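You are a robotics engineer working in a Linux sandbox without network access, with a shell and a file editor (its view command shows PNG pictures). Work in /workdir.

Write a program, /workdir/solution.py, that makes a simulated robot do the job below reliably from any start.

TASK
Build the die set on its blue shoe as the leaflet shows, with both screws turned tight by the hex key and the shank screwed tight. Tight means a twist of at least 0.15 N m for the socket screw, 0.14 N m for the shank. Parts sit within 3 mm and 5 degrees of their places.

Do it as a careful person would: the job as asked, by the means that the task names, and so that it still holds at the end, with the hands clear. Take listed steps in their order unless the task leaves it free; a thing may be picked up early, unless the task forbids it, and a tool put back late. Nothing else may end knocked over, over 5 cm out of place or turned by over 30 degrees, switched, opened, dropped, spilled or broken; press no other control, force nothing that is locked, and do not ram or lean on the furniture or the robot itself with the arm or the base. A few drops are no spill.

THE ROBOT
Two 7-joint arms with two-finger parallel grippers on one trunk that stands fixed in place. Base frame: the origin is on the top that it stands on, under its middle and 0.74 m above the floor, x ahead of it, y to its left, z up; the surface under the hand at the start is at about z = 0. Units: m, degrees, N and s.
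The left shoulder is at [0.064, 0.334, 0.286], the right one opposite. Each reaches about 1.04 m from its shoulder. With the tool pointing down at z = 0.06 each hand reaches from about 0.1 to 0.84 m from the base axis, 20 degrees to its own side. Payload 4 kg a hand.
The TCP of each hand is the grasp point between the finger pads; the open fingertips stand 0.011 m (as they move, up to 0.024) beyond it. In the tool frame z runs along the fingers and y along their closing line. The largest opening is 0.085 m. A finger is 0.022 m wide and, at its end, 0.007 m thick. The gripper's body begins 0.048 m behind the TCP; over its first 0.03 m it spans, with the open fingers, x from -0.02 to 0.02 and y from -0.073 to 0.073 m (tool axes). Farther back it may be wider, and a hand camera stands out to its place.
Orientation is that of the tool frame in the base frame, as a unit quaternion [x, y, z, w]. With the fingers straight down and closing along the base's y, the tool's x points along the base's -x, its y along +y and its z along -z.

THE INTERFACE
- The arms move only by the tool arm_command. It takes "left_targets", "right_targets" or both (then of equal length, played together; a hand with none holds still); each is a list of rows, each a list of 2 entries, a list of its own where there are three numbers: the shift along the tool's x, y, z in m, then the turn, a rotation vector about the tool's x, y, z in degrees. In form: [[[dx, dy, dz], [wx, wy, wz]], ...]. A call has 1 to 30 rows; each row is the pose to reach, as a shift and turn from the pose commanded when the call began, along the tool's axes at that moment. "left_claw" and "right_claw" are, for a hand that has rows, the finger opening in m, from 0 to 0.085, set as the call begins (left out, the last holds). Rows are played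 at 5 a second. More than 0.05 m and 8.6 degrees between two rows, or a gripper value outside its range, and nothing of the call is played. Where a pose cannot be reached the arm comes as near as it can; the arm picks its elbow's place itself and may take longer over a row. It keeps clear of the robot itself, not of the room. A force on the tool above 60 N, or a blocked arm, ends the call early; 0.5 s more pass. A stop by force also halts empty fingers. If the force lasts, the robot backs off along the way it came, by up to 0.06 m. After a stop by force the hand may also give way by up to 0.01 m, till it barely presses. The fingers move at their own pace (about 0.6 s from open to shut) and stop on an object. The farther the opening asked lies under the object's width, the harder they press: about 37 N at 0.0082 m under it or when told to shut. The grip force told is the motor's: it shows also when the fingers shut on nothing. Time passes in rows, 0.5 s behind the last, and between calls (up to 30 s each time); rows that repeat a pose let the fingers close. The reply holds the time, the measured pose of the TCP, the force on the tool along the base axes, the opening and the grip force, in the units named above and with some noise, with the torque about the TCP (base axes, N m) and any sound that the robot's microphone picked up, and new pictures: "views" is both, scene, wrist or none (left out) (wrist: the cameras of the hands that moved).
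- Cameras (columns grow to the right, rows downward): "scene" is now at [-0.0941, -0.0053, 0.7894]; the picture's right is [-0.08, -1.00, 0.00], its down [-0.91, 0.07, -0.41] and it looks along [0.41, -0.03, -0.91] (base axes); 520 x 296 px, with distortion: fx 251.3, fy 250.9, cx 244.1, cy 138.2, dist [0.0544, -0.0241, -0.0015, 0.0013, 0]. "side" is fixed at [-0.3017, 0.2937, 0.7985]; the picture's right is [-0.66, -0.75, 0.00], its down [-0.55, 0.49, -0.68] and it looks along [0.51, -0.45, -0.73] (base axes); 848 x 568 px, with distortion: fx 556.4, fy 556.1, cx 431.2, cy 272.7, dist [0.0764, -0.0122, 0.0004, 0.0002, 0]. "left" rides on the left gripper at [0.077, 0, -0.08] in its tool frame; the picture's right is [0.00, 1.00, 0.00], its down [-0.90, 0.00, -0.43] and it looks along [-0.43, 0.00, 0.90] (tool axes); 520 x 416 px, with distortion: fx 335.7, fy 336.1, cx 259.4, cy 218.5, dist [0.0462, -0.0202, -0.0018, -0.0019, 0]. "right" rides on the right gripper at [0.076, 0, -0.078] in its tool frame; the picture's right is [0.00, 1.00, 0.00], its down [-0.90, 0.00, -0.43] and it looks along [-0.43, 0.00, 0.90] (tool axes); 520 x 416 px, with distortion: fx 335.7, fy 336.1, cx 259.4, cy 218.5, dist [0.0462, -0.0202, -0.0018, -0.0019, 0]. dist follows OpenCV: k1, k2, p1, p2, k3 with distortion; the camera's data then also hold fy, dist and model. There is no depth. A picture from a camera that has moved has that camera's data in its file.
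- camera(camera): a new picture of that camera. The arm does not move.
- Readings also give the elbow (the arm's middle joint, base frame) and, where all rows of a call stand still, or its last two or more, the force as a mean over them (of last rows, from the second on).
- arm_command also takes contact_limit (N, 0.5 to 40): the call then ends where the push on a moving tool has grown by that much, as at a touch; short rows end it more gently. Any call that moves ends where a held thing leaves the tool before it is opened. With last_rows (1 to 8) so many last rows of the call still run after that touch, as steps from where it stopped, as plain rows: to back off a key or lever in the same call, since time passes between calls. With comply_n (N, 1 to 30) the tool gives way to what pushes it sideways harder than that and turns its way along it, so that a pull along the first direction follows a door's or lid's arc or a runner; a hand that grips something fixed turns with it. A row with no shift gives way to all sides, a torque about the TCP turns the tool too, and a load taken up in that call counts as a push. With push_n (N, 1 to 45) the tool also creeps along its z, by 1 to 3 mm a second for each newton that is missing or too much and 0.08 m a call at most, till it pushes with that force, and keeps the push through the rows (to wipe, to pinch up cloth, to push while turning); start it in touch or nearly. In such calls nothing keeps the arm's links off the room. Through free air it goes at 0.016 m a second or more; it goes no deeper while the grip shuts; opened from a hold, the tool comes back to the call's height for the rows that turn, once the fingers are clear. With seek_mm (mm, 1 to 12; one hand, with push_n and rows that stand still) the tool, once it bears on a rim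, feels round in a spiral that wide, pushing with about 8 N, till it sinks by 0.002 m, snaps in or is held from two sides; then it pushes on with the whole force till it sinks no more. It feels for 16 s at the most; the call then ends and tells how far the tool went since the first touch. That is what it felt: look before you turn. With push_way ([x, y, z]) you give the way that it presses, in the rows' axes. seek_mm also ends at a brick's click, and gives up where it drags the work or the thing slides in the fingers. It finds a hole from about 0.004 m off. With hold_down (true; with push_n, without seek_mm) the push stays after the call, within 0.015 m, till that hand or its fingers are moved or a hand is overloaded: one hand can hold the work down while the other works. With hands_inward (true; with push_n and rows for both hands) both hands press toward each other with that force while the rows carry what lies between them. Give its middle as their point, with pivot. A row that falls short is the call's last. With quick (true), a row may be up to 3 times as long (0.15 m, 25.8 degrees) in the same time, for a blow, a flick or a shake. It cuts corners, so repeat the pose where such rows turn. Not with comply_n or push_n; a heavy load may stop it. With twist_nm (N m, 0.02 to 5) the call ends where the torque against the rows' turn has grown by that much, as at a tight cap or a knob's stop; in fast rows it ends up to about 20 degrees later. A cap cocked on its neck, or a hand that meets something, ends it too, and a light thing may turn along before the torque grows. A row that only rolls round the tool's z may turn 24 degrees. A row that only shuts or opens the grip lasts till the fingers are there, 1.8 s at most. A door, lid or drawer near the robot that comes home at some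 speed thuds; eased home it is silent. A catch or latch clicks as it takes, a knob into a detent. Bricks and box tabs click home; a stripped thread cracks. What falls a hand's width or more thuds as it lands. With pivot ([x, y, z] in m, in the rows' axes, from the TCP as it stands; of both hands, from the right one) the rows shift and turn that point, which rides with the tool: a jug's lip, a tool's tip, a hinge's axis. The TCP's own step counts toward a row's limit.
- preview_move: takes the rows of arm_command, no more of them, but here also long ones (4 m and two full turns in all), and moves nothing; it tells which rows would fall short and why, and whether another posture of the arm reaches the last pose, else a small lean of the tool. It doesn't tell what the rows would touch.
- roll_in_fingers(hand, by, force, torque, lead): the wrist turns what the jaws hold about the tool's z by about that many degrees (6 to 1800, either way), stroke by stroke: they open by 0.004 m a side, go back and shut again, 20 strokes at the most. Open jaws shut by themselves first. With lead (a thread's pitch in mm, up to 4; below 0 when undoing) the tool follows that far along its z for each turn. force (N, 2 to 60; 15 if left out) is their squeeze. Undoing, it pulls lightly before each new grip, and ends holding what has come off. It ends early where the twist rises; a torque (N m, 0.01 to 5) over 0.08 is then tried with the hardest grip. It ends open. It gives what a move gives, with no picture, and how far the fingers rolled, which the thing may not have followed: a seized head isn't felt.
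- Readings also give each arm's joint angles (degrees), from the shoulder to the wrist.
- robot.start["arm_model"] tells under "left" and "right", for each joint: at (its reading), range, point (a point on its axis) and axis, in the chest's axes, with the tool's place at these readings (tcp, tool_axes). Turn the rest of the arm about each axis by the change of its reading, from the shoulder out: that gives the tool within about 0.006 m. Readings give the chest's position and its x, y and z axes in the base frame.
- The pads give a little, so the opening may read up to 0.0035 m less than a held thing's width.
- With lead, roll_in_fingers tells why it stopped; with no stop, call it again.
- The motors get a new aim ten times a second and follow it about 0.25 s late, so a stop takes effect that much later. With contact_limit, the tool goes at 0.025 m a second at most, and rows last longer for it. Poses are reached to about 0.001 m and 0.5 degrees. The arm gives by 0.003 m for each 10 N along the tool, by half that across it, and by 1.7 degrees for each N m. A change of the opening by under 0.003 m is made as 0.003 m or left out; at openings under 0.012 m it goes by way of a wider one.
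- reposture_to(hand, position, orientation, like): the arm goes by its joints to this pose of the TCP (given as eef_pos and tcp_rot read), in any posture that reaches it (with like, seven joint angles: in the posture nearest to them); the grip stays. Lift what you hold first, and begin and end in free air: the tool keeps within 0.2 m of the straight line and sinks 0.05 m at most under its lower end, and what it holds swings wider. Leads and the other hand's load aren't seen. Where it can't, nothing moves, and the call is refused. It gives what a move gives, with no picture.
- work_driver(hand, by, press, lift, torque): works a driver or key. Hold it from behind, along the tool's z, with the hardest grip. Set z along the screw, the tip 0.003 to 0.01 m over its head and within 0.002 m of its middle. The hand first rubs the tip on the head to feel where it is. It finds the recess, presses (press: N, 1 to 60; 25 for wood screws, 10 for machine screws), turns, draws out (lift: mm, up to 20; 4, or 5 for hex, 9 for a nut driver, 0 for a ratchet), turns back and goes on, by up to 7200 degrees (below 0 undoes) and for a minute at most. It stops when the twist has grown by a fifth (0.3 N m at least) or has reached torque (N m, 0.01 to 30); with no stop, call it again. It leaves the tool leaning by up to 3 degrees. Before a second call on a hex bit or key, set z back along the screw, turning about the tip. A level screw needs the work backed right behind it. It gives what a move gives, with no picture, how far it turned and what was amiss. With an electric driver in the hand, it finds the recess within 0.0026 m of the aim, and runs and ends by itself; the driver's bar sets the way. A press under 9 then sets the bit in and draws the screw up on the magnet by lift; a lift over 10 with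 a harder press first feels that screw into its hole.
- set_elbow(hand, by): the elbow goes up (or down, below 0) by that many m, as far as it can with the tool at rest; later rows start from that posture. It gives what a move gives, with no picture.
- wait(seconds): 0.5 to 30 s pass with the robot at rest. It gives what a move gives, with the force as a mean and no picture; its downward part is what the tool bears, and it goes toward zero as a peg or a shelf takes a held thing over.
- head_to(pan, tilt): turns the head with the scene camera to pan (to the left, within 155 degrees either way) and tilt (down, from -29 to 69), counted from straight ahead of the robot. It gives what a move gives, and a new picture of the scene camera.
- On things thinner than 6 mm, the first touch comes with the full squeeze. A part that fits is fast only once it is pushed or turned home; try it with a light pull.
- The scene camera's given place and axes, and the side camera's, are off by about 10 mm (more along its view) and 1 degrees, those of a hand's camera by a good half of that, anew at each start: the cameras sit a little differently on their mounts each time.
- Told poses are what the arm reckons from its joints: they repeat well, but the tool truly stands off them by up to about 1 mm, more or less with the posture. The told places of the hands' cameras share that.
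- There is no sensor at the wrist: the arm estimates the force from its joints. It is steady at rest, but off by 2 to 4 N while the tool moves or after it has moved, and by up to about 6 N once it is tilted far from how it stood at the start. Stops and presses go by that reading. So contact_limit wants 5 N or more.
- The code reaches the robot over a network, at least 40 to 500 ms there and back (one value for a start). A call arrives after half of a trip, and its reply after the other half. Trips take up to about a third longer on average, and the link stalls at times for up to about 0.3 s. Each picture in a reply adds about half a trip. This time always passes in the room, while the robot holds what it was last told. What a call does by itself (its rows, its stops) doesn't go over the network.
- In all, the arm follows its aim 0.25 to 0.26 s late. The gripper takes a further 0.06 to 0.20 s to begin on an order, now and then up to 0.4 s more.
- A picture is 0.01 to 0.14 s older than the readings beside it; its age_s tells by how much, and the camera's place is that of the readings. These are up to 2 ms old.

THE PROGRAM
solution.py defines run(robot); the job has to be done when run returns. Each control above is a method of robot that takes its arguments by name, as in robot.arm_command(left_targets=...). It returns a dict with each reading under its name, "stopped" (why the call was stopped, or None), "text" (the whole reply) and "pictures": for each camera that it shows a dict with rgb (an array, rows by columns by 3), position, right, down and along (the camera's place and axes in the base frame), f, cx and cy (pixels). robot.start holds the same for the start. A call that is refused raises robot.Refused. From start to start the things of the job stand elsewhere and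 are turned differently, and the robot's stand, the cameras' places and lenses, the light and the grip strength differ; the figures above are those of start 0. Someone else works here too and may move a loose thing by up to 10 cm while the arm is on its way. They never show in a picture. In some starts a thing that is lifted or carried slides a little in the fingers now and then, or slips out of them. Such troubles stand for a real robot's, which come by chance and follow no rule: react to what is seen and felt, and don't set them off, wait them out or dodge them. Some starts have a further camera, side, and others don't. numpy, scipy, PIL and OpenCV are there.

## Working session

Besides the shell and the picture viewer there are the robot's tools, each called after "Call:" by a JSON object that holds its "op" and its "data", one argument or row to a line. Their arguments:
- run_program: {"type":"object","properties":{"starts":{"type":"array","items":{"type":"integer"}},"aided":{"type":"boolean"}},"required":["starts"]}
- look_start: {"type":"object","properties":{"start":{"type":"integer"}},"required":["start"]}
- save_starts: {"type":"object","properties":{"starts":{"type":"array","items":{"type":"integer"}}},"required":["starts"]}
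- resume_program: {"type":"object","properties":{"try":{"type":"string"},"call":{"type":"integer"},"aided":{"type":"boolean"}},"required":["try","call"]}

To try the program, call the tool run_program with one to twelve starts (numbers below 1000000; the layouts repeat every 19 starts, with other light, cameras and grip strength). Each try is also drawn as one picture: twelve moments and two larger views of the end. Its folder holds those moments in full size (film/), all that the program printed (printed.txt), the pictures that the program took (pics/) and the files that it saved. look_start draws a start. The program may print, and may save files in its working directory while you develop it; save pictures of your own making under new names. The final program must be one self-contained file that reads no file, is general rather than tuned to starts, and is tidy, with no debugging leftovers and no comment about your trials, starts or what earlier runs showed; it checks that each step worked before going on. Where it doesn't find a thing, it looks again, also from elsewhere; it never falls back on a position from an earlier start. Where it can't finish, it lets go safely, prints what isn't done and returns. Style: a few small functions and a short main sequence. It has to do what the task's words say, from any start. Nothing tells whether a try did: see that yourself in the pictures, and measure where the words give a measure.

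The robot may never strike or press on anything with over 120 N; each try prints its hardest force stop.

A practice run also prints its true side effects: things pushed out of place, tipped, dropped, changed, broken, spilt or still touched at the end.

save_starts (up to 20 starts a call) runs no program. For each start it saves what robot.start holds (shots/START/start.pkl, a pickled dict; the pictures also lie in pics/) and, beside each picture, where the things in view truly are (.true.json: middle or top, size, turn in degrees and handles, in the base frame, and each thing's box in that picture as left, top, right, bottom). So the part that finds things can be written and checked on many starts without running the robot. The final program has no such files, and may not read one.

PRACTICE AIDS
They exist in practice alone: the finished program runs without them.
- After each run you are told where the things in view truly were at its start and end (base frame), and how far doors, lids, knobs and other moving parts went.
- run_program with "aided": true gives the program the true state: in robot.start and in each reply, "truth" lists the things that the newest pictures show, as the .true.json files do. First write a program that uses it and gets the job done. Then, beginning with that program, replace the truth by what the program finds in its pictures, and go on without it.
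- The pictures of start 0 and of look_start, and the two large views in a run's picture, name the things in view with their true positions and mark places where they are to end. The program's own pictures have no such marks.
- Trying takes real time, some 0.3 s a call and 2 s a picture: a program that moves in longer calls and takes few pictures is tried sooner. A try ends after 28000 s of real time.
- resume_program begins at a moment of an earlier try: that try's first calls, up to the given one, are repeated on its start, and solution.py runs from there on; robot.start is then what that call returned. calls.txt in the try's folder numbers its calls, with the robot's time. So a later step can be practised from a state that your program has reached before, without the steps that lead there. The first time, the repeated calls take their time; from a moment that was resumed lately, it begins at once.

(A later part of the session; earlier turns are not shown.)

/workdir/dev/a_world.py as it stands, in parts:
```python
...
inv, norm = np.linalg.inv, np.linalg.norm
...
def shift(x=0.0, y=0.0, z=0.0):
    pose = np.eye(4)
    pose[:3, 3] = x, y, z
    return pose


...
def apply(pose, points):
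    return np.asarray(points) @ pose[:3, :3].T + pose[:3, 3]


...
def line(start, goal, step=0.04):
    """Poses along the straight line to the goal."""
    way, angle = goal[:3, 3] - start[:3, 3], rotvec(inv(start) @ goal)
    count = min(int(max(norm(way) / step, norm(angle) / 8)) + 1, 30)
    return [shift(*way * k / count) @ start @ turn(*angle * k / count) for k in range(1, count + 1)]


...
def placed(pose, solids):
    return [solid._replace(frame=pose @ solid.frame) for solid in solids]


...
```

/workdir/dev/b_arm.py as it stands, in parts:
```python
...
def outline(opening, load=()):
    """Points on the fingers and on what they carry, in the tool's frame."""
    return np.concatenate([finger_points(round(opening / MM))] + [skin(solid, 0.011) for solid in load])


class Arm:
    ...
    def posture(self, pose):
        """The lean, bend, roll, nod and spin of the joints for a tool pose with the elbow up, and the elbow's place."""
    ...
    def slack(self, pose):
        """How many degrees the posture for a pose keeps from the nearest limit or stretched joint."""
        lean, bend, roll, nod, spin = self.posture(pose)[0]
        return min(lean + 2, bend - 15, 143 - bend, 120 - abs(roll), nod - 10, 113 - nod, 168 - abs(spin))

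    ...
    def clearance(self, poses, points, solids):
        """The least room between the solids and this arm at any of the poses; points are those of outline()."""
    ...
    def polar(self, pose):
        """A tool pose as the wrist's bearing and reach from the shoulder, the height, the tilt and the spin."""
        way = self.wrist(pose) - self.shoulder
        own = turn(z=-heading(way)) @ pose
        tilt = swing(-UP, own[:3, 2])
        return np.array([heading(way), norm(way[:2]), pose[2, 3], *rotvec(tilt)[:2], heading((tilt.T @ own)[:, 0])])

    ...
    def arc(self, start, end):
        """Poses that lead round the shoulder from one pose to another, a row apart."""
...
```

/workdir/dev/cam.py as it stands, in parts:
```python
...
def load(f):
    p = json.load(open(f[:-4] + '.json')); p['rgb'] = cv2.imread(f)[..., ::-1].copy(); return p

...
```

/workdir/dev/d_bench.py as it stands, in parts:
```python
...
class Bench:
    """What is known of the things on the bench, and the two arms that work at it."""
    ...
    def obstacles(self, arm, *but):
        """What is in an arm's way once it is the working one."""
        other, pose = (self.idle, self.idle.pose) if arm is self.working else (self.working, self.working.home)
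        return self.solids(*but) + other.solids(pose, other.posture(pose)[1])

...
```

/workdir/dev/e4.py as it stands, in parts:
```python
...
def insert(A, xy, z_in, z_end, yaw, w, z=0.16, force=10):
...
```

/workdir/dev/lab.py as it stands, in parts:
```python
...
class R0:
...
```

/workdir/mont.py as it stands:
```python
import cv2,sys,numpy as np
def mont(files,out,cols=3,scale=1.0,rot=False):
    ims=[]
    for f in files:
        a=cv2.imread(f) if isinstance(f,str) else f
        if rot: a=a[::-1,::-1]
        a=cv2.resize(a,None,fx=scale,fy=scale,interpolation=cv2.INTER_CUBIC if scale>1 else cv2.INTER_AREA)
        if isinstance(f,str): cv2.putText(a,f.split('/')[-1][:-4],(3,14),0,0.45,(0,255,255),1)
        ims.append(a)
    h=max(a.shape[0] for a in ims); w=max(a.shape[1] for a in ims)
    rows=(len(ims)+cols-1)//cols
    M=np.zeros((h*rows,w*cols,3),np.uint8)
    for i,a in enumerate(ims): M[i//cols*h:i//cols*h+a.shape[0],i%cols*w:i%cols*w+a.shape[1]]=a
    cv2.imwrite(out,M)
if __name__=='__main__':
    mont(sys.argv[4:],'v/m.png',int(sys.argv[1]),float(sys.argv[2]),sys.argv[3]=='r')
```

```bash
cd /workdir; for n in 31 34 44 45 46 47 48 58 59; do echo == $n; awk '/== bush/,/== stripper/' runs/021_start$n/log.txt | grep "contact=8\|contact=30\|contact=10\|push_n" | cut -c1-130; done; for n in 51; do awk '/== bush/,/TROUBLE/' runs/021_start$n/log.txt | grep "contact=8\|contact=30\|contact=10\|push_n" | cut -c1-130; done
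```

```text
== 31
[133 236s]   arm_comm r contact=8 z=65.0 F=[-2.6 -2.7  5.9] w=19.9 load [-0.4  0.4 34. ] tilt 0.1 
[134 238s]   arm_comm r contact=30 z=61.6 F=[-3.7 -1.3 12.8] w=19.9 load [-0.6  0.5 30.6] tilt 0.2 
[143 249s]   arm_comm r contact=10 z=69.8 F=[-2.1 -2.9 -0.7] w=0.0  stopped in row 7 (right hand): the force on the tool changed b
[144 252s]   arm_comm r push_n=45 z=59.4 F=[-9.1 -6.7 44.8] w=0.0  
[145 254s]   arm_comm r push_n=5 z=59.5 F=[-2.3 -0.5  3. ] w=0.0  
== 34
[202 273s]   arm_comm r contact=8 z=66.1 F=[0.9 1.9 1.6] w=19.5 load [ 0.5  0.5 34.2] tilt 0.3 stopped in row 3 (right hand): the 
[203 274s]   arm_comm r contact=30 z=63.8 F=[ 0.  -0.3 12.4] w=19.5 load [-0.1  0.7 31.9] tilt 0.3 
[212 284s]   arm_comm r contact=10 z=70.8 F=[-0.8  1.9  1.2] w=0.0  stopped in row 7 (right hand): the force on the tool changed b
[213 286s]   arm_comm r push_n=45 z=59.1 F=[-6.2 -5.4 44.1] w=0.0  
[214 287s]   arm_comm r push_n=5 z=59.2 F=[0.5 1.1 5.3] w=0.0  
== 44
[196 289s]   arm_comm r contact=8 z=63.9 F=[-0.8 -1.8  6. ] w=19.6 load [-1.   0.6 32.7] tilt 0.5 
[197 290s]   arm_comm r contact=30 z=62.6 F=[-2.1 -2.1 14.7] w=19.6 load [-0.9  0.8 31.4] tilt 0.6 
[206 301s]   arm_comm r contact=10 z=70.7 F=[-0.4  0.2 -1.1] w=0.0  stopped in row 7 (right hand): the force on the tool changed b
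[207 304s]   arm_comm r push_n=45 z=59.5 F=[-9.6 -9.2 44.4] w=0.0  
[208 305s]   arm_comm r push_n=5 z=59.7 F=[-2.1  0.6  5. ] w=0.0  
== 45
[123 221s]   arm_comm r contact=8 z=65.3 F=[-1.   0.7  5.6] w=19.6 load [-0.8 -0.  33.1] tilt 0.1 
[124 222s]   arm_comm r contact=30 z=62.8 F=[-0.8 -3.  14.7] w=19.6 load [-0.8  0.2 30.6] tilt 0.1 
[133 236s]   arm_comm r contact=10 z=70.9 F=[0.8 1.4 0.6] w=0.0  stopped in row 6 (right hand): the force on the tool changed by a
[134 239s]   arm_comm r push_n=45 z=59.9 F=[-6.  -5.5 46.3] w=0.0  
[135 240s]   arm_comm r push_n=5 z=60.0 F=[0.  1.1 4.3] w=0.0  
== 46
[182 305s]   arm_comm r contact=8 z=65.4 F=[1.6 1.3 0. ] w=20.2 load [-0.3  0.3 34. ] tilt 0.4 stopped in row 3 (right hand): the 
[183 307s]   arm_comm r contact=30 z=63.2 F=[ 0.5 -1.3  7.2] w=20.2 load [-0.9  0.5 31.8] tilt 0.4 
[192 319s]   arm_comm r contact=10 z=70.2 F=[0.6 0.4 1. ] w=0.0  stopped in row 7 (right hand): the force on the tool changed by a
[193 322s]   arm_comm r push_n=45 z=59.2 F=[ -7.4 -12.9  44.3] w=0.0  
[194 323s]   arm_comm r push_n=5 z=59.3 F=[ 0.  -1.1  4.5] w=0.0  
== 47
[126 182s]   arm_comm r contact=8 z=65.6 F=[ 0.5 -1.   1.4] w=19.2 load [-0.1  0.1 33.7] tilt 0.1 stopped in row 3 (right hand): t
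[127 184s]   arm_comm r contact=30 z=65.0 F=[-1.1 -3.3 12.3] w=19.2 load [ 0.2 -0.2 33.1] tilt 0.2 
[134 190s]   arm_comm r contact=8 z=64.9 F=[-2.5 -1.   3.3] w=19.2 load [-0.4  0.3 33. ] tilt 0.3 
[135 191s]   arm_comm r contact=30 z=64.0 F=[-2.6 -3.5 13.5] w=19.2 load [-0.7  0.2 32.1] tilt 0.3 
[142 198s]   arm_comm r contact=8 z=64.2 F=[-0.7 -1.5  3.2] w=19.2 load [-0.3 -0.2 32.3] tilt 0.1 
[143 199s]   arm_comm r contact=30 z=64.1 F=[-2.2 -2.7 13.7] w=19.2 load [-0.4 -0.2 32.2] tilt 0.2 
[150 206s]   arm_comm r contact=8 z=63.8 F=[-0.3  0.3  0.5] w=19.2 load [ 0.4 -0.1 31.9] tilt 0.4 
[158 214s]   arm_comm r contact=10 z=71.8 F=[-0.2 -0.9  1.2] w=0.0  stopped in row 6 (right hand): the force on the tool changed b
[159 217s]   arm_comm r push_n=45 z=59.5 F=[-5.5 -8.2 44.9] w=0.0  
[160 219s]   arm_comm r push_n=5 z=59.5 F=[-0.3 -1.3  5.5] w=0.0  
== 48
[123 186s]   arm_comm l contact=8 z=64.7 F=[-2.3 -0.1  6.6] w=19.4 load [-0.1 -0.1 33.7] tilt 0.2 
[124 187s]   arm_comm l contact=30 z=62.2 F=[-3.2  1.6 15.3] w=19.4 load [ 0.1  0.3 31.2] tilt 0.1 
[133 198s]   arm_comm l contact=10 z=70.6 F=[ 0.7 -0.5  1.2] w=0.0  stopped in row 6 (left hand): the force on the tool changed by
[134 200s]   arm_comm l push_n=45 z=59.8 F=[-5.9  5.8 44.3] w=0.0  
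[135 202s]   arm_comm l push_n=5 z=59.9 F=[ 0.7 -2.3  4.9] w=0.0  
== 58
[112 218s]   arm_comm l contact=8 z=65.0 F=[ 0.4  1.8 -0.4] w=19.9 load [-0.3  0.8 34. ] tilt 0.3 stopped in row 3 (left hand): th
[113 220s]   arm_comm l contact=30 z=62.9 F=[-0.6  2.6 10.4] w=19.9 load [ 0.3  0.9 31.9] tilt 0.1 
[122 233s]   arm_comm l contact=10 z=71.3 F=[ 1.   0.8 -0.5] w=0.0  stopped in row 6 (left hand): the force on the tool changed by
[123 236s]   arm_comm l push_n=45 z=59.7 F=[-4.2  9.1 45.2] w=0.0  
[124 238s]   arm_comm l push_n=5 z=59.7 F=[-0.4  2.1  3.7] w=0.0  
== 59
[187 260s]   arm_comm l contact=8 z=65.7 F=[-2.5  0.8  3.6] w=20.1 load [ 0.2  0.4 33.8] tilt 0.1 stopped in row 3 (left hand): th
[188 261s]   arm_comm l contact=30 z=64.6 F=[-3.1  2.7 13.5] w=20.1 load [ 0.6  0.6 32.7] tilt 0.2 
[195 268s]   arm_comm l contact=8 z=64.4 F=[-1.7 -2.1  2.7] w=20.1 load [ 0.2  0.3 32.5] tilt 0.2 
[196 269s]   arm_comm l contact=30 z=63.5 F=[-0.8  1.1 12.6] w=20.1 load [ 0.1  0.4 31.6] tilt 0.2 
[205 280s]   arm_comm l contact=10 z=71.4 F=[-2.4  0.8  3. ] w=0.0  stopped in row 6 (left hand): the force on the tool changed by
[206 283s]   arm_comm l push_n=45 z=59.8 F=[-9.4  7.1 44. ] w=0.0  
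[207 284s]   arm_comm l push_n=5 z=59.8 F=[-2.6 -1.6  5.2] w=0.0  
[192 278s]   arm_comm r contact=8 z=65.6 F=[-1.  -1.3  0.8] w=20.0 load [-0.4  0.4 34.3] tilt 0.0 stopped in row 3 (right hand): t
[193 280s]   arm_comm r contact=30 z=65.6 F=[-3.5 -5.2 15. ] w=20.0 load [-0.3  0.4 34.3] tilt 0.0 
[200 287s]   arm_comm r contact=8 z=65.3 F=[-0.9 -1.3 -4.2] w=20.0 load [-0.  0. 34.] tilt 0.2 stopped in row 3 (right hand): the 
[201 289s]   arm_comm r contact=30 z=65.2 F=[-3.  -4.   8.2] w=20.0 load [-0.1  0.  33.9] tilt 0.3 
[208 296s]   arm_comm r contact=8 z=65.1 F=[-1.4 -1.6 -2.1] w=20.0 load [-0.2 -0.5 33.8] tilt 0.1 stopped in row 3 (right hand): t
[209 297s]   arm_comm r contact=30 z=65.0 F=[-3.7 -4.8 10.1] w=20.0 load [-0.3 -0.3 33.7] tilt 0.1 
[216 305s]   arm_comm r contact=8 z=65.1 F=[-0.9  1.3 -1.5] w=20.0 load [-0.   0.4 33.8] tilt 0.1 stopped in row 3 (right hand): t
[217 306s]   arm_comm r contact=30 z=65.1 F=[-3.  -1.8 11. ] w=20.0 load [-0.   0.5 33.8] tilt 0.3 
```

```bash
cd /workdir; sed -n 36,62p runs/021_start48/log.txt | cut -c1-300; echo; sed -n 50,66p runs/021_start31/log.txt | cut -c1-300; echo; sed -n 40,54p runs/021_start44/log.txt | cut -c1-300
```

```text
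[161 238s] == first screw
[165 246s]  choose screw 0.5s left w 13 bother 0 pitch -30 spin -113 -> pitch 56 spin -112
[170 258s]   shows take screw edge [27.2 26.5] moved [ 0.9 -0. ] 0.0 err [-0.1  0.1  0.6] tilt 86
[172 261s]   arm_comm l contact=9 z=27.1 F=[0.  0.7 1.1] w=22.0  
[173 262s]   arm_comm l left_cl=0.0 z=27.2 F=[-1.   0.6 -0.3] w=13.0  
[178 272s]   grip err [-0.5  0.5  0. ] tilt 1 fits [20.4 18.3]  
[178 272s]   shows line_up shoe edge [35.9 35.3] moved [ 0.8 -0.2] 0.3 err [-0.7 -0.2 -0. ] tilt 0 yaw 0.2
[180 276s]   arm_comm l contact=8 z=79.2 F=[-0.5 -0.4  1.7] w=13.0 load [20.6 14.2 28.5] tilt 0.1 
[185 280s]   shows sits screw edge [27.3 26.4] moved [0.2 0.6] 0.0 err [-0.2  0.3 -0. ] tilt 0
[185 280s] == second screw
[185 280s]  choose screw 0.1s None
[186 280s]  choose screw 1.3s left w 8 bother 15 pitch 10 spin 125 -> pitch 10 spin -62
[191 294s]   shows take screw edge [32.  32.3] moved [0.1 0. ] -0.0 err [ 0.2 -0.2  0.6] tilt 86
[193 298s]   arm_comm l contact=9 z=29.2 F=[-0.1 -1.   0. ] w=21.6  
[194 299s]   arm_comm l left_cl=0.0 z=32.4 F=[-1.  -0.6  5.7] w=0.0  stops so far: 1, the hardest at 60 N | stopped in row 1 (left hand): the force on the tool passed its limit at 60 N (the readings are from after the stop); the commanded pose is now the measured one
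[194 299s] TROUBLE the fingers missed the screw
[259 367s] stock: missing [] 18 views 9s shoe [324.8  50.4]; hex key [ 409.7 -220.3]; spring [437.6 324. ]; spring [445.7 219.8]; top plate [381.9 441.1]; thick pillar [ 294.7 -148.4]; thin pillar [ 294.8 -108.2]; shank [ 487.9 -124.2] L; punch [ 163.4 -118.1]; screw [ 356.2 -219.8] L
[259 367s]  choose screw 0.1s None
[263 388s]  choose screw 1.2s left w 8 bother 15 pitch 0 spin -66 -> pitch -0 spin -9
[269 400s]   shows take screw edge [24.7 24.2] moved [-0.4  0.1] 0.0 err [-0.  -0.5  0.6] tilt 86
[271 404s]   arm_comm l contact=9 z=26.8 F=[ 0.  -1.  -0.6] w=14.8  stops so far: 1, the hardest at 60 N
[272 405s]   arm_comm l left_cl=0.0 z=31.2 F=[-1.   0.1  5.4] w=0.0  stops so far: 1, the hardest at 60 N
[272 405s] TROUBLE the fingers missed the screw
[339 475s] stock: missing [] 18 views 8s shoe [324.8  50.4]; hex key [ 409.7 -220.3]; spring [437.6 324. ]; spring [445.7 219.8]; top plate [381.7 441.3]; thick pillar [ 295.  -148.4]; thin pillar [ 295.1 -108.8]; shank [ 487.7 -124.2] L; punch [ 163.4 -118.6]; screw [ 362.3 -225.1] L
[339 475s]  choose screw 0.1s None
[342 494s]  choose screw 1.6s left w 8 bother 5 pitch -10 spin -67 -> pitch -10 spin 10
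[348 506s]   shows take screw edge [25.3 24.7] moved [-0.6  0. ] -0.0 err [0.5 0.1 0.6] tilt 86

[199 339s]   shows line_up shoe edge [44.7 43.3] moved [-0.2  0.5] -0.2 err [-0.2  0.2 -0. ] tilt 0 yaw -0.1
[201 344s]   arm_comm l contact=8 z=79.3 F=[-0.4  1.   2.6] w=12.9 load [21.  14.  27.6] tilt 0.2 
[206 350s]   shows sits screw edge [29.5 29.5] moved [-0.   0.3] -0.0 err [-0.5  0.2  0. ] tilt 0
[206 350s] == second screw
[206 350s]  choose screw 0.1s None
[207 350s]  choose screw 5.1s left w 8 bother 35 pitch 20 spin -148 -> pitch 20 spin 116
[213 371s]   shows take screw edge [34.9 34.4] moved [0.4 0. ] -0.1 err [0.1 0.5 0.6] tilt 86
[215 375s]   arm_comm l contact=9 z=28.8 F=[0.9 1.7 1. ] w=18.8  
[216 377s]   arm_comm l left_cl=0.0 z=31.5 F=[ 1.3 -0.7  2. ] w=0.0  
[216 377s] TROUBLE the fingers missed the screw
[280 453s] stock: missing [] 18 views 10s shoe [324.3 -99.5]; hex key [ 409.7 -370.3]; spring [417.2 -71.2]; spring [395.8  20.3]; top plate [268.6 121.5]; thick pillar [ 294.7 -298.3]; thin pillar [ 294.6 -258.4]; shank [ 436.5 -139.7] L; punch [434.2 102.7]; screw [ 315.  -207.6] L
[280 453s]  choose screw 0.1s None
[284 478s]  choose screw 4.3s left w 8 bother 15 pitch 29 spin 45 -> pitch 29 spin -64
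[290 490s]   shows take screw edge [35.7 35.7] moved [-0.3  0. ] 0.1 err [0.  0.4 0.6] tilt 86
[292 494s]   arm_comm l contact=9 z=29.4 F=[1.6 1.7 0.3] w=15.1  
[293 495s]   arm_comm l left_cl=0.0 z=29.3 F=[1.5 1.6 0.3] w=7.3  
[299 504s]   grip err [0.  1.2 0.2] tilt 86 fits [33.1 31. ]  

[228 329s] == first screw
[228 329s]  choose screw 0.0s None
[232 340s]  choose screw 0.9s left w 8 bother 15 pitch 0 spin 132 -> pitch -0 spin 4
[237 352s]   shows take screw edge [33.  32.4] moved [-0.9  0.1] -0.0 err [-0.9  2.9  0.6] tilt 86
[239 356s]   arm_comm l contact=9 z=26.0 F=[-1.1 -0.5  1.3] w=15.0  
[240 357s]   arm_comm l left_cl=0.0 z=29.3 F=[-0.1  1.   4.6] w=0.0  
[240 357s] TROUBLE the fingers missed the screw
[305 428s] stock: missing [] 18 views 10s shoe [323.7  -0.1]; hex key [ 409.7 -271. ]; spring [205.2 114.8]; spring [481.4 181.1]; top plate [437.5  67.5]; thick pillar [ 294.6 -199. ]; thin pillar [ 294.2 -159.1]; shank [ 454.7 -176.5] L; screw [ 227.4 -168.3] L; punch [ 328.6 -170. ]; screw [ 144.
[305 428s]  choose screw 0.0s None
[309 449s] preview: left hand would fall short: row 13, 14, 15 (row 13: the arm would meet the other arm; short by 0.08 m and 0.0 degrees; another posture of the arm reaches the last pose)
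[310 449s]  choose screw 1.4s left w 8 bother 5 pitch 20 spin -64 -> pitch 20 spin 119
[317 464s]   shows take screw edge [40.7 40.1] moved [0.1 0. ] -0.0 err [-1.3  0.5  0.6] tilt 86
[319 468s]   arm_comm l contact=9 z=27.1 F=[-1.9  0.   0.2] w=14.0  
[320 469s]   arm_comm l left_cl=0.0 z=27.1 F=[-1.4  0.4  0.3] w=7.3  
[326 481s]   grip err [-0.7  0.6 -1. ] tilt 86 fits [38.9 37.6]  
```

```bash
cd /workdir; sed -n 62,80p runs/021_start48/log.txt | cut -c1-200; grep -h -A3 "choose screw.* w 8" runs/021*/log.txt runs/017*/log.txt| grep "choose\|_cl=0\|_c=0\|contact=9" | cut -c1-110; cat t37.py
```

```text
[348 506s]   shows take screw edge [25.3 24.7] moved [-0.6  0. ] -0.0 err [0.5 0.1 0.6] tilt 86
[350 510s]   arm_comm l contact=9 z=26.6 F=[-0.2  1.4 -0.5] w=14.0  stops so far: 1, the hardest at 60 N
[351 511s]   arm_comm l left_cl=0.0 z=32.0 F=[-0.9 -0.2 -0.1] w=0.0  stops so far: 1, the hardest at 60 N | stopped in row 1 (left hand): the held thing left the tool; the commanded pose is now the me
[351 511s] TROUBLE the fingers missed the screw
[413 576s] stock: missing [] 18 views 9s shoe [324.6  50.4]; hex key [ 409.7 -220.5]; spring [437.6 324. ]; spring [445.5 219.8]; top plate [381.9 441.1]; thick pillar [ 295.  -148.5]; thin pillar [ 2
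[413 576s]  choose screw 0.1s None
[417 599s]  choose screw 2.3s left w 8 bother 15 pitch -10 spin -70 -> pitch -10 spin -7
[423 611s]   shows take screw edge [23.  22.1] moved [-1. -0.] 0.1 err [-0.2 -0.3  0.6] tilt 86
[425 615s]   arm_comm l contact=9 z=28.2 F=[-0.1 -0.9 -0.3] w=14.4  stops so far: 1, the hardest at 60 N
[426 616s]   arm_comm l left_cl=0.0 z=31.1 F=[-1.5  0.3  2.9] w=0.0  stops so far: 1, the hardest at 60 N
[426 616s] TROUBLE the fingers missed the screw
[490 683s] stock: missing [] 18 views 9s shoe [324.8  50.4]; hex key [ 410.  -220.5]; spring [437.6 324. ]; spring [445.7 219.5]; top plate [381.7 441.1]; thick pillar [ 294.8 -148.6]; thin pillar [ 2
[490 683s]  choose screw 0.1s None
[494 705s]  choose screw 2.2s left w 8 bother 15 pitch -10 spin -68 -> pitch -10 spin -7
[500 717s]   shows take screw edge [22.9 22.9] moved [-0.4  0. ] -0.0 err [-0.2  0.5  0.6] tilt 86
[502 720s]   arm_comm l contact=9 z=28.4 F=[-0.8 -0.2  0.6] w=14.8  stops so far: 1, the hardest at 60 N
[503 722s]   arm_comm l left_cl=0.0 z=31.1 F=[-0.8  0.   3.3] w=0.0  stops so far: 1, the hardest at 60 N
[503 722s] TROUBLE the fingers missed the screw
[503 722s] TROUBLE the fingers missed the screw
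[207 350s]  choose screw 5.1s left w 8 bother 35 pitch 20 spin -148 -> pitch 20 spin 116
[215 375s]   arm_comm l contact=9 z=28.8 F=[0.9 1.7 1. ] w=18.8  
[216 377s]   arm_comm l left_cl=0.0 z=31.5 F=[ 1.3 -0.7  2. ] w=0.0  
[284 478s]  choose screw 4.3s left w 8 bother 15 pitch 29 spin 45 -> pitch 29 spin -64
[292 494s]   arm_comm l contact=9 z=29.4 F=[1.6 1.7 0.3] w=15.1  
[293 495s]   arm_comm l left_cl=0.0 z=29.3 F=[1.5 1.6 0.3] w=7.3  
[288 404s]  choose screw 0.8s left w 8 bother 5 pitch -10 spin 60 -> pitch -10 spin -12
[296 420s]   arm_comm l contact=9 z=26.5 F=[-1.6  0.5 -0.1] w=13.6  
[297 421s]   arm_comm l left_cl=0.0 z=27.1 F=[-0.1  0.6 -0.1] w=7.1  
[232 340s]  choose screw 0.9s left w 8 bother 15 pitch 0 spin 132 -> pitch -0 spin 4
[239 356s]   arm_comm l contact=9 z=26.0 F=[-1.1 -0.5  1.3] w=15.0  
[240 357s]   arm_comm l left_cl=0.0 z=29.3 F=[-0.1  1.   4.6] w=0.0  
[310 449s]  choose screw 1.4s left w 8 bother 5 pitch 20 spin -64 -> pitch 20 spin 119
[319 468s]   arm_comm l contact=9 z=27.1 F=[-1.9  0.   0.2] w=14.0  
[320 469s]   arm_comm l left_cl=0.0 z=27.1 F=[-1.4  0.4  0.3] w=7.3  
[160 281s]  choose screw 0.7s left w 8 bother 5 pitch 0 spin -21 -> pitch -0 spin 14
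[166 296s]   arm_comm l contact=9 z=24.5 F=[1.1 1.4 1.4] w=14.0  
[167 298s]   arm_comm l left_cl=0.0 z=24.3 F=[1.7 0.9 0.7] w=7.2  
[186 280s]  choose screw 1.3s left w 8 bother 15 pitch 10 spin 125 -> pitch 10 spin -62
[193 298s]   arm_comm l contact=9 z=29.2 F=[-0.1 -1.   0. ] w=21.6  
[194 299s]   arm_comm l left_cl=0.0 z=32.4 F=[-1.  -0.6  5.7] w=0.0  stops so far: 1, the hardest at 60 N | st
[263 388s]  choose screw 1.2s left w 8 bother 15 pitch 0 spin -66 -> pitch -0 spin -9
[271 404s]   arm_comm l contact=9 z=26.8 F=[ 0.  -1.  -0.6] w=14.8  stops so far: 1, the hardest at 60 N
[272 405s]   arm_comm l left_cl=0.0 z=31.2 F=[-1.   0.1  5.4] w=0.0  stops so far: 1, the hardest at 60 N
[342 494s]  choose screw 1.6s left w 8 bother 5 pitch -10 spin -67 -> pitch -10 spin 10
[350 510s]   arm_comm l contact=9 z=26.6 F=[-0.2  1.4 -0.5] w=14.0  stops so far: 1, the hardest at 60 N
[351 511s]   arm_comm l left_cl=0.0 z=32.0 F=[-0.9 -0.2 -0.1] w=0.0  stops so far: 1, the hardest at 60 N | st
[417 599s]  choose screw 2.3s left w 8 bother 15 pitch -10 spin -70 -> pitch -10 spin -7
[425 615s]   arm_comm l contact=9 z=28.2 F=[-0.1 -0.9 -0.3] w=14.4  stops so far: 1, the hardest at 60 N
[426 616s]   arm_comm l left_cl=0.0 z=31.1 F=[-1.5  0.3  2.9] w=0.0  stops so far: 1, the hardest at 60 N
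[494 705s]  choose screw 2.2s left w 8 bother 15 pitch -10 spin -68 -> pitch -10 spin -7
[502 720s]   arm_comm l contact=9 z=28.4 F=[-0.8 -0.2  0.6] w=14.8  stops so far: 1, the hardest at 60 N
[503 722s]   arm_comm l left_cl=0.0 z=31.1 F=[-0.8  0.   3.3] w=0.0  stops so far: 1, the hardest at 60 N
[329 403s]  choose screw 0.6s right w 8 bother 5 pitch 0 spin 1 -> pitch -0 spin 48
[335 413s]   arm_comm r contact=9 z=25.5 F=[-0.2  1.   0.1] w=14.4  
[336 414s]   arm_comm r right_c=0.0 z=25.7 F=[0.3 1.  0.5] w=7.6  
[243 350s]  choose screw 0.5s left w 8 bother 5 pitch 0 spin 62 -> pitch 0 spin -40
[250 366s]   arm_comm l contact=9 z=24.9 F=[-0.4  0.7 -1.4] w=14.0  
[251 367s]   arm_comm l left_cl=0.0 z=25.0 F=[ 0.  -0.6 -0.3] w=7.6  
[194 285s]  choose screw 0.9s right w 8 bother 35 pitch 0 spin -10 -> pitch 0 spin -147
[200 296s]   arm_comm r contact=9 z=28.3 F=[0.2 0.8 0. ] w=21.5  
[201 298s]   arm_comm r right_c=0.0 z=31.5 F=[0.1 2.2 6.7] w=0.0  
[265 359s]  choose screw 1.5s left w 8 bother 25 pitch 0 spin -121 -> pitch -0 spin 75
[273 380s]   arm_comm l contact=9 z=24.5 F=[ 1.4 -0.8  1.1] w=26.9  
[274 382s]   arm_comm l left_cl=0.0 z=25.4 F=[ 0.4 -0.7 -0.1] w=7.0  
[344 466s]  choose screw 0.4s left w 8 bother 5 pitch 10 spin 2 -> pitch 10 spin 85
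[351 478s]   arm_comm l contact=9 z=27.1 F=[1.  0.7 0.7] w=13.7  
[352 479s]   arm_comm l left_cl=0.0 z=31.4 F=[ 0.4 -1.2  8.7] w=0.0  
[420 561s]  choose screw 0.4s left w 8 bother 5 pitch 0 spin -9 -> pitch -0 spin 77
[427 573s]   arm_comm l contact=9 z=25.8 F=[ 1.  -1.5  1.8] w=13.7  
[428 574s]   arm_comm l left_cl=0.0 z=25.5 F=[ 0.6 -1.1  1.3] w=7.4  
[206 304s]  choose screw 0.4s right w 8 bother 5 pitch 0 spin 41 -> pitch 0 spin 0
[212 313s]   arm_comm r contact=9 z=25.4 F=[-0.5 -0.3  1.3] w=14.4  
[213 315s]   arm_comm r right_c=0.0 z=25.4 F=[-0.7 -0.4  1.2] w=7.5  
[190 269s]  choose screw 1.3s left w 8 bother 35 pitch 0 spin 68 -> pitch -0 spin -88
[197 283s]   arm_comm l contact=9 z=28.0 F=[-1.6  0.9 -0.2] w=27.6  
[198 284s]   arm_comm l left_cl=0.0 z=28.9 F=[-1.2  0.2  0.9] w=6.6  
[152 227s]  choose screw 6.2s left w 8 bother 25 pitch 0 spin -32 -> pitch 0 spin 3
[158 246s]   arm_comm l contact=9 z=24.6 F=[ 1.   1.  -0.1] w=26.8  
[159 247s]   arm_comm l left_cl=0.0 z=24.6 F=[0.9 1.  0. ] w=7.5  
[214 384s]  choose screw 22.1s left w 8 bother 25 pitch 20 spin -87 -> pitch 20 spin 41
[223 399s]   arm_comm l contact=9 z=27.5 F=[ 2.  -1.6  0.2] w=21.6  
[224 401s]   arm_comm l left_cl=0.0 z=29.8 F=[ 2.  -1.8  2.5] w=7.3  
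import sys; sys.path.insert(0,'dev')
from lab import *
run,a,b=sys.argv[1],int(sys.argv[2]),int(sys.argv[3])
V=[v for v in run_views(run) if a<=v.n<=b]
ims=[]
for v in V[:20]:
    im=v.rgb[...,::-1].copy(); cv2.putText(im,f'{v.n} {v.cam}',(5,20),0,0.7,(0,0,255),2); ims.append(cv2.resize(im,(390,312),interpolation=cv2.INTER_AREA))
    print(v.n,[(t['name'][-6:],t['centre'],t['tilt']) for t in v.truth if sys.argv[4] in t['name']])
while len(ims)%5: ims.append(ims[0]*0)
cv2.imwrite('v/a.png',np.vstack([np.hstack(ims[i:i+5]) for i in range(0,len(ims),5)]))
```

```bash
cd /workdir; sed -n 215,248p runs/021_start44/log.txt | cut -c1-260; echo; sed -n 160,182p runs/021_start59/log.txt | cut -c1-260
```

```text
[810 1361s]   grip err [ 2.1 -0.7  0.1] tilt 3 yaw 0.1 fits [32.8 32.2] CORRECTED foot [-2.8 -2.  -0.1] [ 1.1 -1.1 -0. ] -> err [ 0.7 -2.1  0.1] tilt 3 yaw 0.1 tip [ -3.9  -4.7 112. ] lean 3.0
[816 1372s]   shows line_up shoe edge [34.8 34.7] moved [-0.3 -0.3] -0.0 err [-1.7  0.3 -0. ] tilt 0 yaw -0.0
[817 1372s]   grip err [ 0.4 -2.1 -0.8] tilt 2 yaw 0.1 fits [34.9 27.6] CORRECTED foot [ 2.1 -4.8 -1.3] [2.6 0.9 0.1] -> err [-1.4 -0.3  0.3] tilt 2 yaw 0.1 tip [ -1.8  -9.6 110.7] lean 5.2
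[823 1383s]   shows line_up shoe edge [35.5 35.5] moved [0.2 0.2] -0.0 err [-1.6  0.1 -0. ] tilt 0 yaw -0.0
[824 1383s]   grip err [-1.6 -0.7  0.7] tilt 0 yaw 0.0 fits [34.9 34.9] CORRECTED foot [0.1 0.2 0.4] [-0.1  0.  -0. ] -> err [-1.5 -0.7  0.3] tilt 0 yaw 0.0 tip [ -1.8  -9.3 111.1] lean 5.0
[826 1390s]   arm_comm l push_n=7 z=169.5 F=[-2.5 -0.7  4.5] w=16.4 load [-19.7 -13.2  58. ] tilt 0.4 
[827 1397s]   arm_comm l push_n=7 twist_n=0.33 z=166.5 F=[ 0.1 -3.6  5.9] T=-0.05 w=16.4 load [-21.9 -12.3  55. ] tilt 0.3 
[835 1409s]   shows line_up shoe edge [34.5 34.5] moved [-0.1  0.2] -0.0 err [-1.4  0.2 -0. ] tilt 0 yaw -0.0
[836 1409s]   grip err [-0.1  0.3 -0.2] tilt 1 yaw 0.1 fits [35.4 35.2] CORRECTED foot [-0.5 -2.3 -0.5] [ 1.2 -0.3 -0. ] -> err [-1.2  0.4  0.1] tilt 1 yaw 0.1 tip [ -2.3 -11.6 110.6] lean 6.3
[842 1420s]   shows line_up shoe edge [35.1 34.7] moved [-0.3 -0.3] -0.0 err [-1.7  0.4 -0. ] tilt 0 yaw -0.0
[843 1420s]   grip err [-0.9 -0.5  1. ] tilt 0 yaw -0.3 fits [36.2 36.4] CORRECTED foot [ 0.4 -1.1 -0.1] [0.6 0.2 0. ] -> err [-1.4 -0.2  1. ] tilt 0 yaw -0.3 tip [ -1.9 -12.7 110.5] lean 6.8
[850 1434s]   shows line_up shoe edge [30.9 30.4] moved [1.3 0.5] 0.3 err [-1.2 -0.9 -0. ] tilt 0 yaw 0.3
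[851 1434s]   grip err [-1.  -0.3  0.7] tilt 0 yaw 0.2 fits [34.3 34. ] CORRECTED foot [-0.5  0.7  0.7] [-0.4 -0.5 -0.1] -> err [-1.  -0.6  0. ] tilt 0 yaw 0.2 tip [ -2.3 -12.1 111.2] lean 6.5
[853 1443s]   idle at right [-70.3 380.2 318.8   0.3  -0.1   0.2] slack 12
[858 1450s]   arm_comm l contact=8 z=144.9 F=[-2.6 -0.8 -0.4] w=16.4 load [268.3  89.3  33. ] tilt 0.1 stopped in row 5 (left hand): the force on the tool changed by as much as was asked; the commanded pose now lies on the row's line, as far along as the tool 
[863 1463s]   idle at right [ -8.2 497.6 184.8  51.3  40.2 128.3] slack 15
[867 1467s]   shows line_up shoe edge [29.9 29.7] moved [-0.3 -0.3] -0.0 err [-1.5 -0.6 -0. ] tilt 0 yaw 0.3
[868 1467s]   grip err [-1.1 -4.7 -1. ] tilt 5 yaw -0.2 fits [33.6 22.6] CORRECTED foot [-0.2 -8.5 -2. ] [ 4.6 -0.2  0.1] -> err [-0.8 -0.7 -0. ] tilt 5 yaw -0.2 tip [ -2.5 -20.6 109.1] lean 11.1
[874 1478s]   shows line_up shoe edge [30.2 30.2] moved [-0.1 -0.1] -0.0 err [-1.6 -0.5 -0. ] tilt 0 yaw 0.3
[875 1478s]   grip err [-1.4 -0.4 -0.1] tilt 1 yaw -0.4 fits [34.  33.6] CORRECTED foot [-0.1 -0.4  0. ] [0.2 0.2 0. ] -> err [-1.7 -0.2 -0.2] tilt 1 yaw -0.4 tip [ -2.6 -21.  109.2] lean 11.3
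[878 1488s]   idle at right [-70.  379.6 318.1  -0.   -0.2   0.1] slack 12
[878 1488s] TROUBLE the left arm has no clear way
[879 1489s]   arm_comm l left_cl=0.0 z=187.9 F=[-1.9 -1.3 -0.5] w=16.1 load [-0.6  0.2 76.7] tilt 0.5 
[885 1502s]   idle at right [ -8.1 497.1 184.4  51.   39.6 128. ] slack 16
[889 1506s]   shows line_up shoe edge [29.4 29.2] moved [0.3 0.2] -0.0 err [-1.4 -0.8 -0. ] tilt 0 yaw 0.3
[890 1506s]   grip err [-2.1 -5.5  5.6] tilt 7 yaw 0.2 fits [23.3 19.2] CORRECTED foot [ 5.4 -5.7  5.6] [2.4 2.8 0.6] -> err [ 0.5 -3.5 -1. ] tilt 7 yaw 0.1 tip [  2.7 -26.7 114.8] lean 13.7
[896 1517s]   shows line_up shoe edge [29.7 29.6] moved [0.1 0.2] -0.0 err [-1.2 -0.9 -0. ] tilt 0 yaw 0.3
[897 1517s]   grip err [ 0.6 -3.3 -0.8] tilt 6 yaw 0.1 fits [26.5 22.2] CORRECTED foot [-3.8 -6.2 -2.2] [ 3.5 -1.9 -0.6] -> err [-1.1 -0.2 -0.1] tilt 6 yaw 0.2 tip [ -1.1 -32.8 112.6] lean 17.1
[903 1527s]   shows line_up shoe edge [30.9 30.9] moved [0.7 0. ] -0.1 err [-1.2 -1.6 -0. ] tilt 0 yaw 0.2
[904 1527s]   grip err [-1.2 -1.1 -0.4] tilt 1 yaw 0.3 fits [27.1 27.1] CORRECTED foot [-0.1 -0.1  0. ] [0.1 0.2 0.1] -> err [-1.6 -1.  -0.5] tilt 1 yaw 0.3 tip [ -1.2 -33.  112.6] lean 17.1
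[907 1538s]   idle at right [-70.1 379.3 318.3   0.1  -0.1   0.3] slack 12
[907 1538s] TROUBLE the left arm has no clear way
[908 1538s]   arm_comm l left_cl=0.0 z=194.7 F=[-1.  -2.3  1.4] w=15.7 load [-0.7  1.  77.4] tilt 0.3 
[913 1550s]   idle at right [ -8.3 499.2 184.5  50.8  40.  128.3] slack 16

[557 933s]   idle at right [-70.1 381.5 319.8   0.1   0.3   0.1] slack 12
[562 940s]   arm_comm l contact=8 z=125.8 F=[-2.1  3.   3.3] w=15.9 load [270.5  85.3  16. ] tilt 0.2 
[563 942s]   arm_comm l contact=7 z=115.1 F=[-0.5  0.2  4.7] w=15.9 load [270.7  85.6   5.3] tilt 0.1 
[566 945s]  choose hex key 0.1s left w 16 bother 0 pitch 0 spin -30 -> pitch 0 spin -9
[570 948s]   shows take hex key edge [39.3 39.5] moved [-0.7  0.1] 0.0 err [-0.1  0.4  0. ] tilt 0 yaw -0.3
[572 952s]   arm_comm l contact=9 z=117.1 F=[-1.8  0.3  3.2] w=24.9  
[573 953s]   arm_comm l left_cl=0.0 z=117.3 F=[-2.   0.3  3.5] w=16.5  
[579 967s]   idle at right [ -8.2 499.4 183.9  51.2  39.9 128.1] slack 16
[583 971s]   shows line_up shoe edge [38.4 38.4] moved [-0.1  0.3] -0.1 err [ 0.3 -0.3 -0. ] tilt 0 yaw -0.2
[584 971s]   grip err [ 6.1 -3.  -2.2] tilt 7 yaw 0.0 fits [33.5 21.2] CORRECTED foot [  1.3 -13.5  -2.1] [ 7.2  0.2 -0. ] -> err [ 0.4 -0.1 -0.5] tilt 7 yaw 0.0 tip [ -0.1 -13.5 110.2] lean 7.2
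[590 982s]   shows line_up shoe edge [40.6 40.5] moved [-0.2 -0.2] 0.0 err [ 0.1 -0.1 -0. ] tilt 0 yaw -0.2
[591 982s]   grip err [ 0.4  0.3 -0.4] tilt 0 yaw 0.5 fits [36.5 36.5] CORRECTED foot [-0.5  0.1 -0.2] [-0.1 -0.1 -0. ] -> err [ 0.4 -0.1 -0.2] tilt 0 yaw 0.5 tip [ -0.6 -13.4 110. ] lean 7.1
[597 994s]   shows line_up shoe edge [32.4 32.3] moved [-0.1  0.1] 0.3 err [ 0.1  0.  -0. ] tilt 0 yaw 0.1
[598 994s]   grip err [0.4 0.2 0.7] tilt 0 yaw 0.2 fits [34.8 34.6] CORRECTED foot [-0.2 -0.4  0.2] [ 0.2 -0.1 -0. ] -> err [0.3 0.4 0.4] tilt 0 yaw 0.2 tip [ -0.8 -13.8 110.2] lean 7.3
[601 1005s]   idle at right [-70.2 381.3 319.6  -0.    0.3  -0.3] slack 12
[601 1005s] TROUBLE the left arm has no clear way
[602 1006s]   arm_comm l left_cl=0.0 z=188.4 F=[-0.3  0.7  0.6] w=16.5 load [-0.6  0.3 77.3] tilt 0.2 
[607 1018s]   idle at right [ -8.  501.3 185.5  51.2  40.1 128. ] slack 16
[611 1022s]   shows line_up shoe edge [32.2 32.3] moved [0.5 0.2] -0.1 err [ 0.3 -0.4 -0. ] tilt 0 yaw -0.0
[612 1022s]   grip err [ 0.4 -0.8  0.2] tilt 0 yaw 0.2 fits [34.1 33.9] CORRECTED foot [ 0.1 -0.5 -0.1] [0.3 0.1 0. ] -> err [ 0.5 -0.5  0.2] tilt 0 yaw 0.2 tip [ -0.7 -14.3 110.1] lean 7.6
[615 1032s]   idle at right [-70.2 381.3 320.4   0.1   0.2   0.3] slack 12
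[615 1032s] TROUBLE the left arm has no clear way
[616 1033s]   arm_comm l left_cl=0.0 z=188.2 F=[-2.1  0.5  3.4] w=16.5 load [-1.4 -0.8 77.1] tilt 0.3 
```

```bash
cd /workdir; sed -n 38,52p runs/021_start58/log.txt | cut -c1-300; echo; sed -n '2,4p;30,40p' runs/021_start46/log.txt | cut -c1-560; echo; sed -n '276,300p;322,330p' runs/021_start31/log.txt | cut -c1-300;
```

```text
[151 286s]  choose screw 6.2s left w 46 bother 25 pitch 0 spin 57 -> pitch 0 spin 3
[155 324s]   shows take screw edge [22.6 23.1] moved [-0.2  0. ] 0.2 err [0.5 0.5 0.6] tilt 86
[157 329s]   arm_comm l contact=9 z=21.8 F=[ 2.   0.9 -3.2] w=53.6  
[158 332s]   arm_comm l left_cl=0.0 z=22.0 F=[ 1.6  0.8 -2.7] w=46.5  
[162 339s]   grip err [-0.3 -1.3  0.2] tilt 86 fits [12.3  7.6]  
[163 344s]   arm_comm l contact=7 z=21.9 F=[0.  1.2 1.1] w=46.5 load [-190.5  113.1    3.9] tilt 86.0 
[166 348s]  choose screw 0.2s left w 13 bother 0 pitch -30 spin -65 -> pitch 56 spin -125
[170 354s]   shows take screw edge [13.6 29.5] moved [-8.6 -0. ] 1.3 err [-0.8 -0.3  0.6] tilt 86
[172 359s]   arm_comm l contact=9 z=28.0 F=[ 1.7  1.6 -2. ] w=22.0  
[173 361s]   arm_comm l left_cl=0.0 z=29.7 F=[1.4 1.2 1.3] w=11.5  
[175 364s] TROUBLE the left arm has no clear way
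[176 366s]   arm_comm l left_cl=0.0 z=75.2 F=[ 1.7  0.4 -2.2] w=11.5 load [-188.1  104.7   49.6] tilt 86.1 
[177 369s] TROUBLE there is no place for the screw
[178 400s]   arm_comm l left_cl=0.0 z=140.6 F=[ 1.5  1.7 -0.9] w=11.5 load [-187.9  104.8  115. ] tilt 86.1 
[179 402s] TROUBLE there is no place for the screw

[91 133s] stock: missing ['stripper plate'] 24 views 31s shoe [325.2 100. ]; hex key [ 409.4 -170.6]; spring [186.4 299.2]; spring [480.4 116.6]; top plate [357.4 306.2]; die block [242.4 230.6]; thick pillar [295.2 -98.8]; thin pillar [294.9 -58.7]; shank [449.5 -11.2] L; screw [201.6 -57.4] L; screw [ 205.9 -223.8] L; punch [429.2  33. ]; bush [248.6 362.8]
[145 231s] stock: missing [] 40 views 10s shoe [325.2 100. ]; hex key [ 409.7 -170.9]; spring [186.4 299. ]; spring [480.6 116.6]; top plate [357.4 306.2]; die block [242.4 230.6]; thick pillar [295.2 -98.8]; thin pillar [295.1 -59. ]; shank [449.4 -11. ] L; screw [201.6 -57.7] L; screw [ 205.9 -223.8] L; punch [429.2  33. ]; bush [248.6 362.8]; stripper plate [526.2 307.8]
[145 231s] == die block
[195 325s]  choose stripper plate 5.2s None
[195 325s]  choose stripper plate 4.4s None
[195 325s]  choose stripper plate 3.1s None
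[195 325s]  choose stripper plate 5.7s None
[195 325s]  choose stripper plate 5.7s None
[195 325s]  choose stripper plate 7.2s None
[195 325s] TROUBLE the stripper plate cannot be reached
[256 430s] stock: missing [] 18 views 8s shoe [324.6 100.3]; hex key [ 409.7 -170.9]; spring [186.6 299.2]; spring [480.9 116.6]; top plate [357.6 306.4]; thick pillar [295. -99.]; thin pillar [294.7 -59. ]; shank [449.4 -12.6] L; screw [201.5 -57.8] L; screw [ 205.7 -223.8] L; punch [429.2  32.6]; stripper plate [526.  307.8]
[256 430s]  choose stripper plate 2.2s None
[256 430s]  choose stripper plate 0.2s None
[256 430s]  choose stripper plate 0.2s None

[943 1689s]   shows take shank edge [32.4 31.6] moved [0.  0.5] -0.1 err [ 0.1 -0.7  0.8] tilt 106
[945 1693s]   arm_comm r contact=9 z=26.4 F=[-0.5 -1.9  0.3] w=42.0  
[946 1695s]   arm_comm r right_c=0.0 z=26.7 F=[-2.9 -3.8 -1. ] w=19.6  
[949 1704s]   arm_comm r  z=112.4 F=[-1.4 -3.6 -0.9] w=0.0 load [-96.1 145.6  62.2] tilt 26.9 stopped in row 18 (right hand): the held thing left the tool; the commanded pose is now the measured one
[949 1704s] TROUBLE the shank slipped out of the fingers
[950 1705s]   arm_comm r right_c=0.0 z=112.0 F=[-1.9 -2.9 -1.6] w=0.0 load [-96.3 145.4  61.8] tilt 26.9 
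[1012 1775s] stock: missing [] 18 views 10s shoe [ 323.6 -100.8]; hex key [ 409.8 -370.6]; shank [530.8  82.4] L
[1012 1775s]  choose shank 0.0s None
[1016 1799s]  choose shank 2.4s right w 35 bother 25 pitch 20 spin -88 -> pitch 20 spin 54
[1022 1810s]   shows take shank edge [37.4 36.2] moved [-0.1  0.1] -0.2 err [-0.9  0.3  0.8] tilt 106
[1024 1814s]   arm_comm r contact=9 z=32.2 F=[-1.2 -3.6 -1.1] w=48.4  
[1025 1816s]   arm_comm r right_c=0.0 z=32.7 F=[-0.8 -3.4 -1. ] w=40.3  
[1030 1826s]   grip err [-6.   0.4  0.8] tilt 106 fits [10.1  7.8]  
[1031 1830s]   arm_comm r contact=7 z=32.7 F=[-1.7 -1.8  1.2] w=40.3 load [-153.6  116.6   23.9] tilt 106.0 
[1035 1835s]  choose shank 0.1s right w 20 bother 0 pitch -30 spin 33 -> pitch 76 spin -82
[1039 1839s]   shows take shank edge [15.2 31.2] moved [3.9 0.6] 5.8 err [-0.6  0.8  0.8] tilt 106
[1041 1844s]   arm_comm r contact=9 z=27.5 F=[-1.4 -1.8 -2.5] w=31.1  
[1042 1845s]   arm_comm r right_c=0.0 z=27.4 F=[-1.3 -1.1 -2.6] w=19.9  
[1044 1846s] preview: right hand would fall short: row 15 (row 15: the arm would meet the robot's body; short by 0.003 m and 4.0 degrees; another posture of the arm reaches the last pose)
[1044 1846s] TROUBLE the right arm has no clear way
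[1045 1848s]   arm_comm r right_c=0.0 z=72.0 F=[-1.8 -1.9 -3.3] w=19.9 load [-156.2  112.3   68.5] tilt 106.0 
[1047 1850s] TROUBLE the right arm did not get there
[1048 1851s]   arm_comm r right_c=0.0 z=102.5 F=[-1.9 -1.8 -3.6] w=19.9 load [-154.2  111.3   98.6] tilt 105.5 
[1051 1854s] preview: right hand would fall short: row 20 (row 20: the arm would meet the robot's body; short by 0.006 m and 7.0 degrees; another posture of the arm reaches the last pose)
[1052 1854s] preview: right hand would fall short: row 15 (row 15: the arm would meet the robot's body; short by 0.006 m and 6.0 degrees; another posture of the arm reaches the last pose)
[1172 2036s]   arm_comm l left_cl=0.0 z=141.3 F=[0.4 2.2 0. ] w=19.6  
[1173 2037s]   arm_comm l push_n=4 z=141.3 F=[-0.2  3.1  3.8] w=19.6  
[1174 2101s]   roll_in_ l by=1440 force=20 torque=0.3 lead=2 z=136.4 F=[ 0.5  2.2 -1.4] w=29.7  fingers rolled: 1030.0 | strokes: 6
[1175 2123s]   roll_in_ l by=1440 force=20 torque=0.3 lead=2 z=135.8 F=[1.2 1.2 0.4] w=29.7  fingers rolled: 61.0 | strokes: 3 | stopped: the twist at the wrist rose to the torque asked for
[1180 2127s]   shows sits shank edge [24.5 24.1] moved [0.5 0.7] 0.0 err [0.6 0.5 0. ] tilt 0
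[1183 2130s] preview: left hand would fall short: row 25, 26, 27 (row 25: joint 5, 7 at its end (1 is at the shoulder); short by 0.017 m and 1.0 degrees; another posture of the arm reaches the last pose)
[1183 2130s] TROUBLE the left arm has no clear way
[1183 2130s] END
```

```bash
cd /workdir; cat > t51.py <<'E'
import sys; sys.path.insert(0,'dev')
from lab import *
def state(run,n):
    recs=[]; f=open(f'/workdir/runs/{run}/views.pkl','rb')
    while True:
        try: recs.append(pickle.load(f))
        except EOFError: break
    start=pickle.load(open(f'/workdir/runs/{run}/start.pkl','rb')); b=Bench(R0(start)); restore(b,[r for r in recs if r[0]<=n][-1][3]); return b
def why(arm,start,goal,points,solids):
    print('start',arm.polar(start),np.array(arm.posture(start)[0]),arm.slack(start),'clear',arm.clearance([start],points,solids))
    print('goal',arm.polar(goal),np.array(arm.posture(goal)[0]),arm.slack(goal),'clear',arm.clearance([goal],points,solids))
    for floor in (0.07,0.135,0.22):
        first,last=[shift(z=max(floor - apply(pose, points)[:, 2].min(), 0)) @ pose for pose in (start, goal)]
        ac=arm.arc(first,last); print(floor,'slack',min(map(arm.slack,ac)),'across',arm.clearance(ac,points,solids),'ends',arm.clearance(line(start,first,0.015),points,solids),arm.clearance(line(last,goal,0.015),points,solids))
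    print('worst at goal',[(i,s.frame[:3,3],round(arm.clearance([goal],points,[s]),4)) for i,s in enumerate(solids) if arm.clearance([goal],points,[s])<0.004])
if __name__=='__main__':
    for run,n in (('021_start59',598),('021_start44',875)):
        b=state(run,n); a=b.working; i=b.idle; i.pose=i.home; i.elbow=i.posture(i.home)[1]
        why(a,a.pose,shift(z=0.041)@b.stand@inv(a.grip),outline(a.opening,placed(a.grip,a.load.shape.solids)),b.obstacles(a))
E
python3 t51.py
```

```text
start [-47.585   0.394   0.189  -4.841  -5.205  44.715] [ 19.614 106.763  -6.452  48.587 -40.657] 21.613743517245155 clear 0.02134057429130729
goal [-57.053   0.715   0.157  -6.138   3.658 -32.289] [ 76.008   0.     -6.434 107.56   30.537] -15.0 clear 0.011999999999999983
0.07 slack -15.0 across 0.020966106351570205 ends 0.02134057429130729 0.011999999999999983
0.135 slack -15.0 across 0.08458228367789467 ends 0.03288991367983756 0.011999999999999983
0.22 slack -15.0 across 0.11524491398634759 ends 0.03280486251768138 0.011999999999999983
worst at goal []
start [-46.397   0.373   0.188  -7.014  -8.584  42.022] [ 17.565 110.822 -10.191  43.441 -35.113] 19.564960312793954 clear 0.020839507361157417
goal [-55.32    0.719   0.157  -9.942   4.94  -34.154] [ 76.32    0.    -10.469 108.38   31.253] -15.0 clear 0.011999999999999983
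0.07 slack -15.0 across 0.020247793287628896 ends 0.020839507361157417 0.011999999999999983
0.135 slack -15.0 across 0.08426594064366384 ends 0.03239331479638295 0.011999999999999983
0.22 slack -15.0 across 0.13079198251570873 ends 0.032205864545668116 0.011999999999999983
worst at goal []
```

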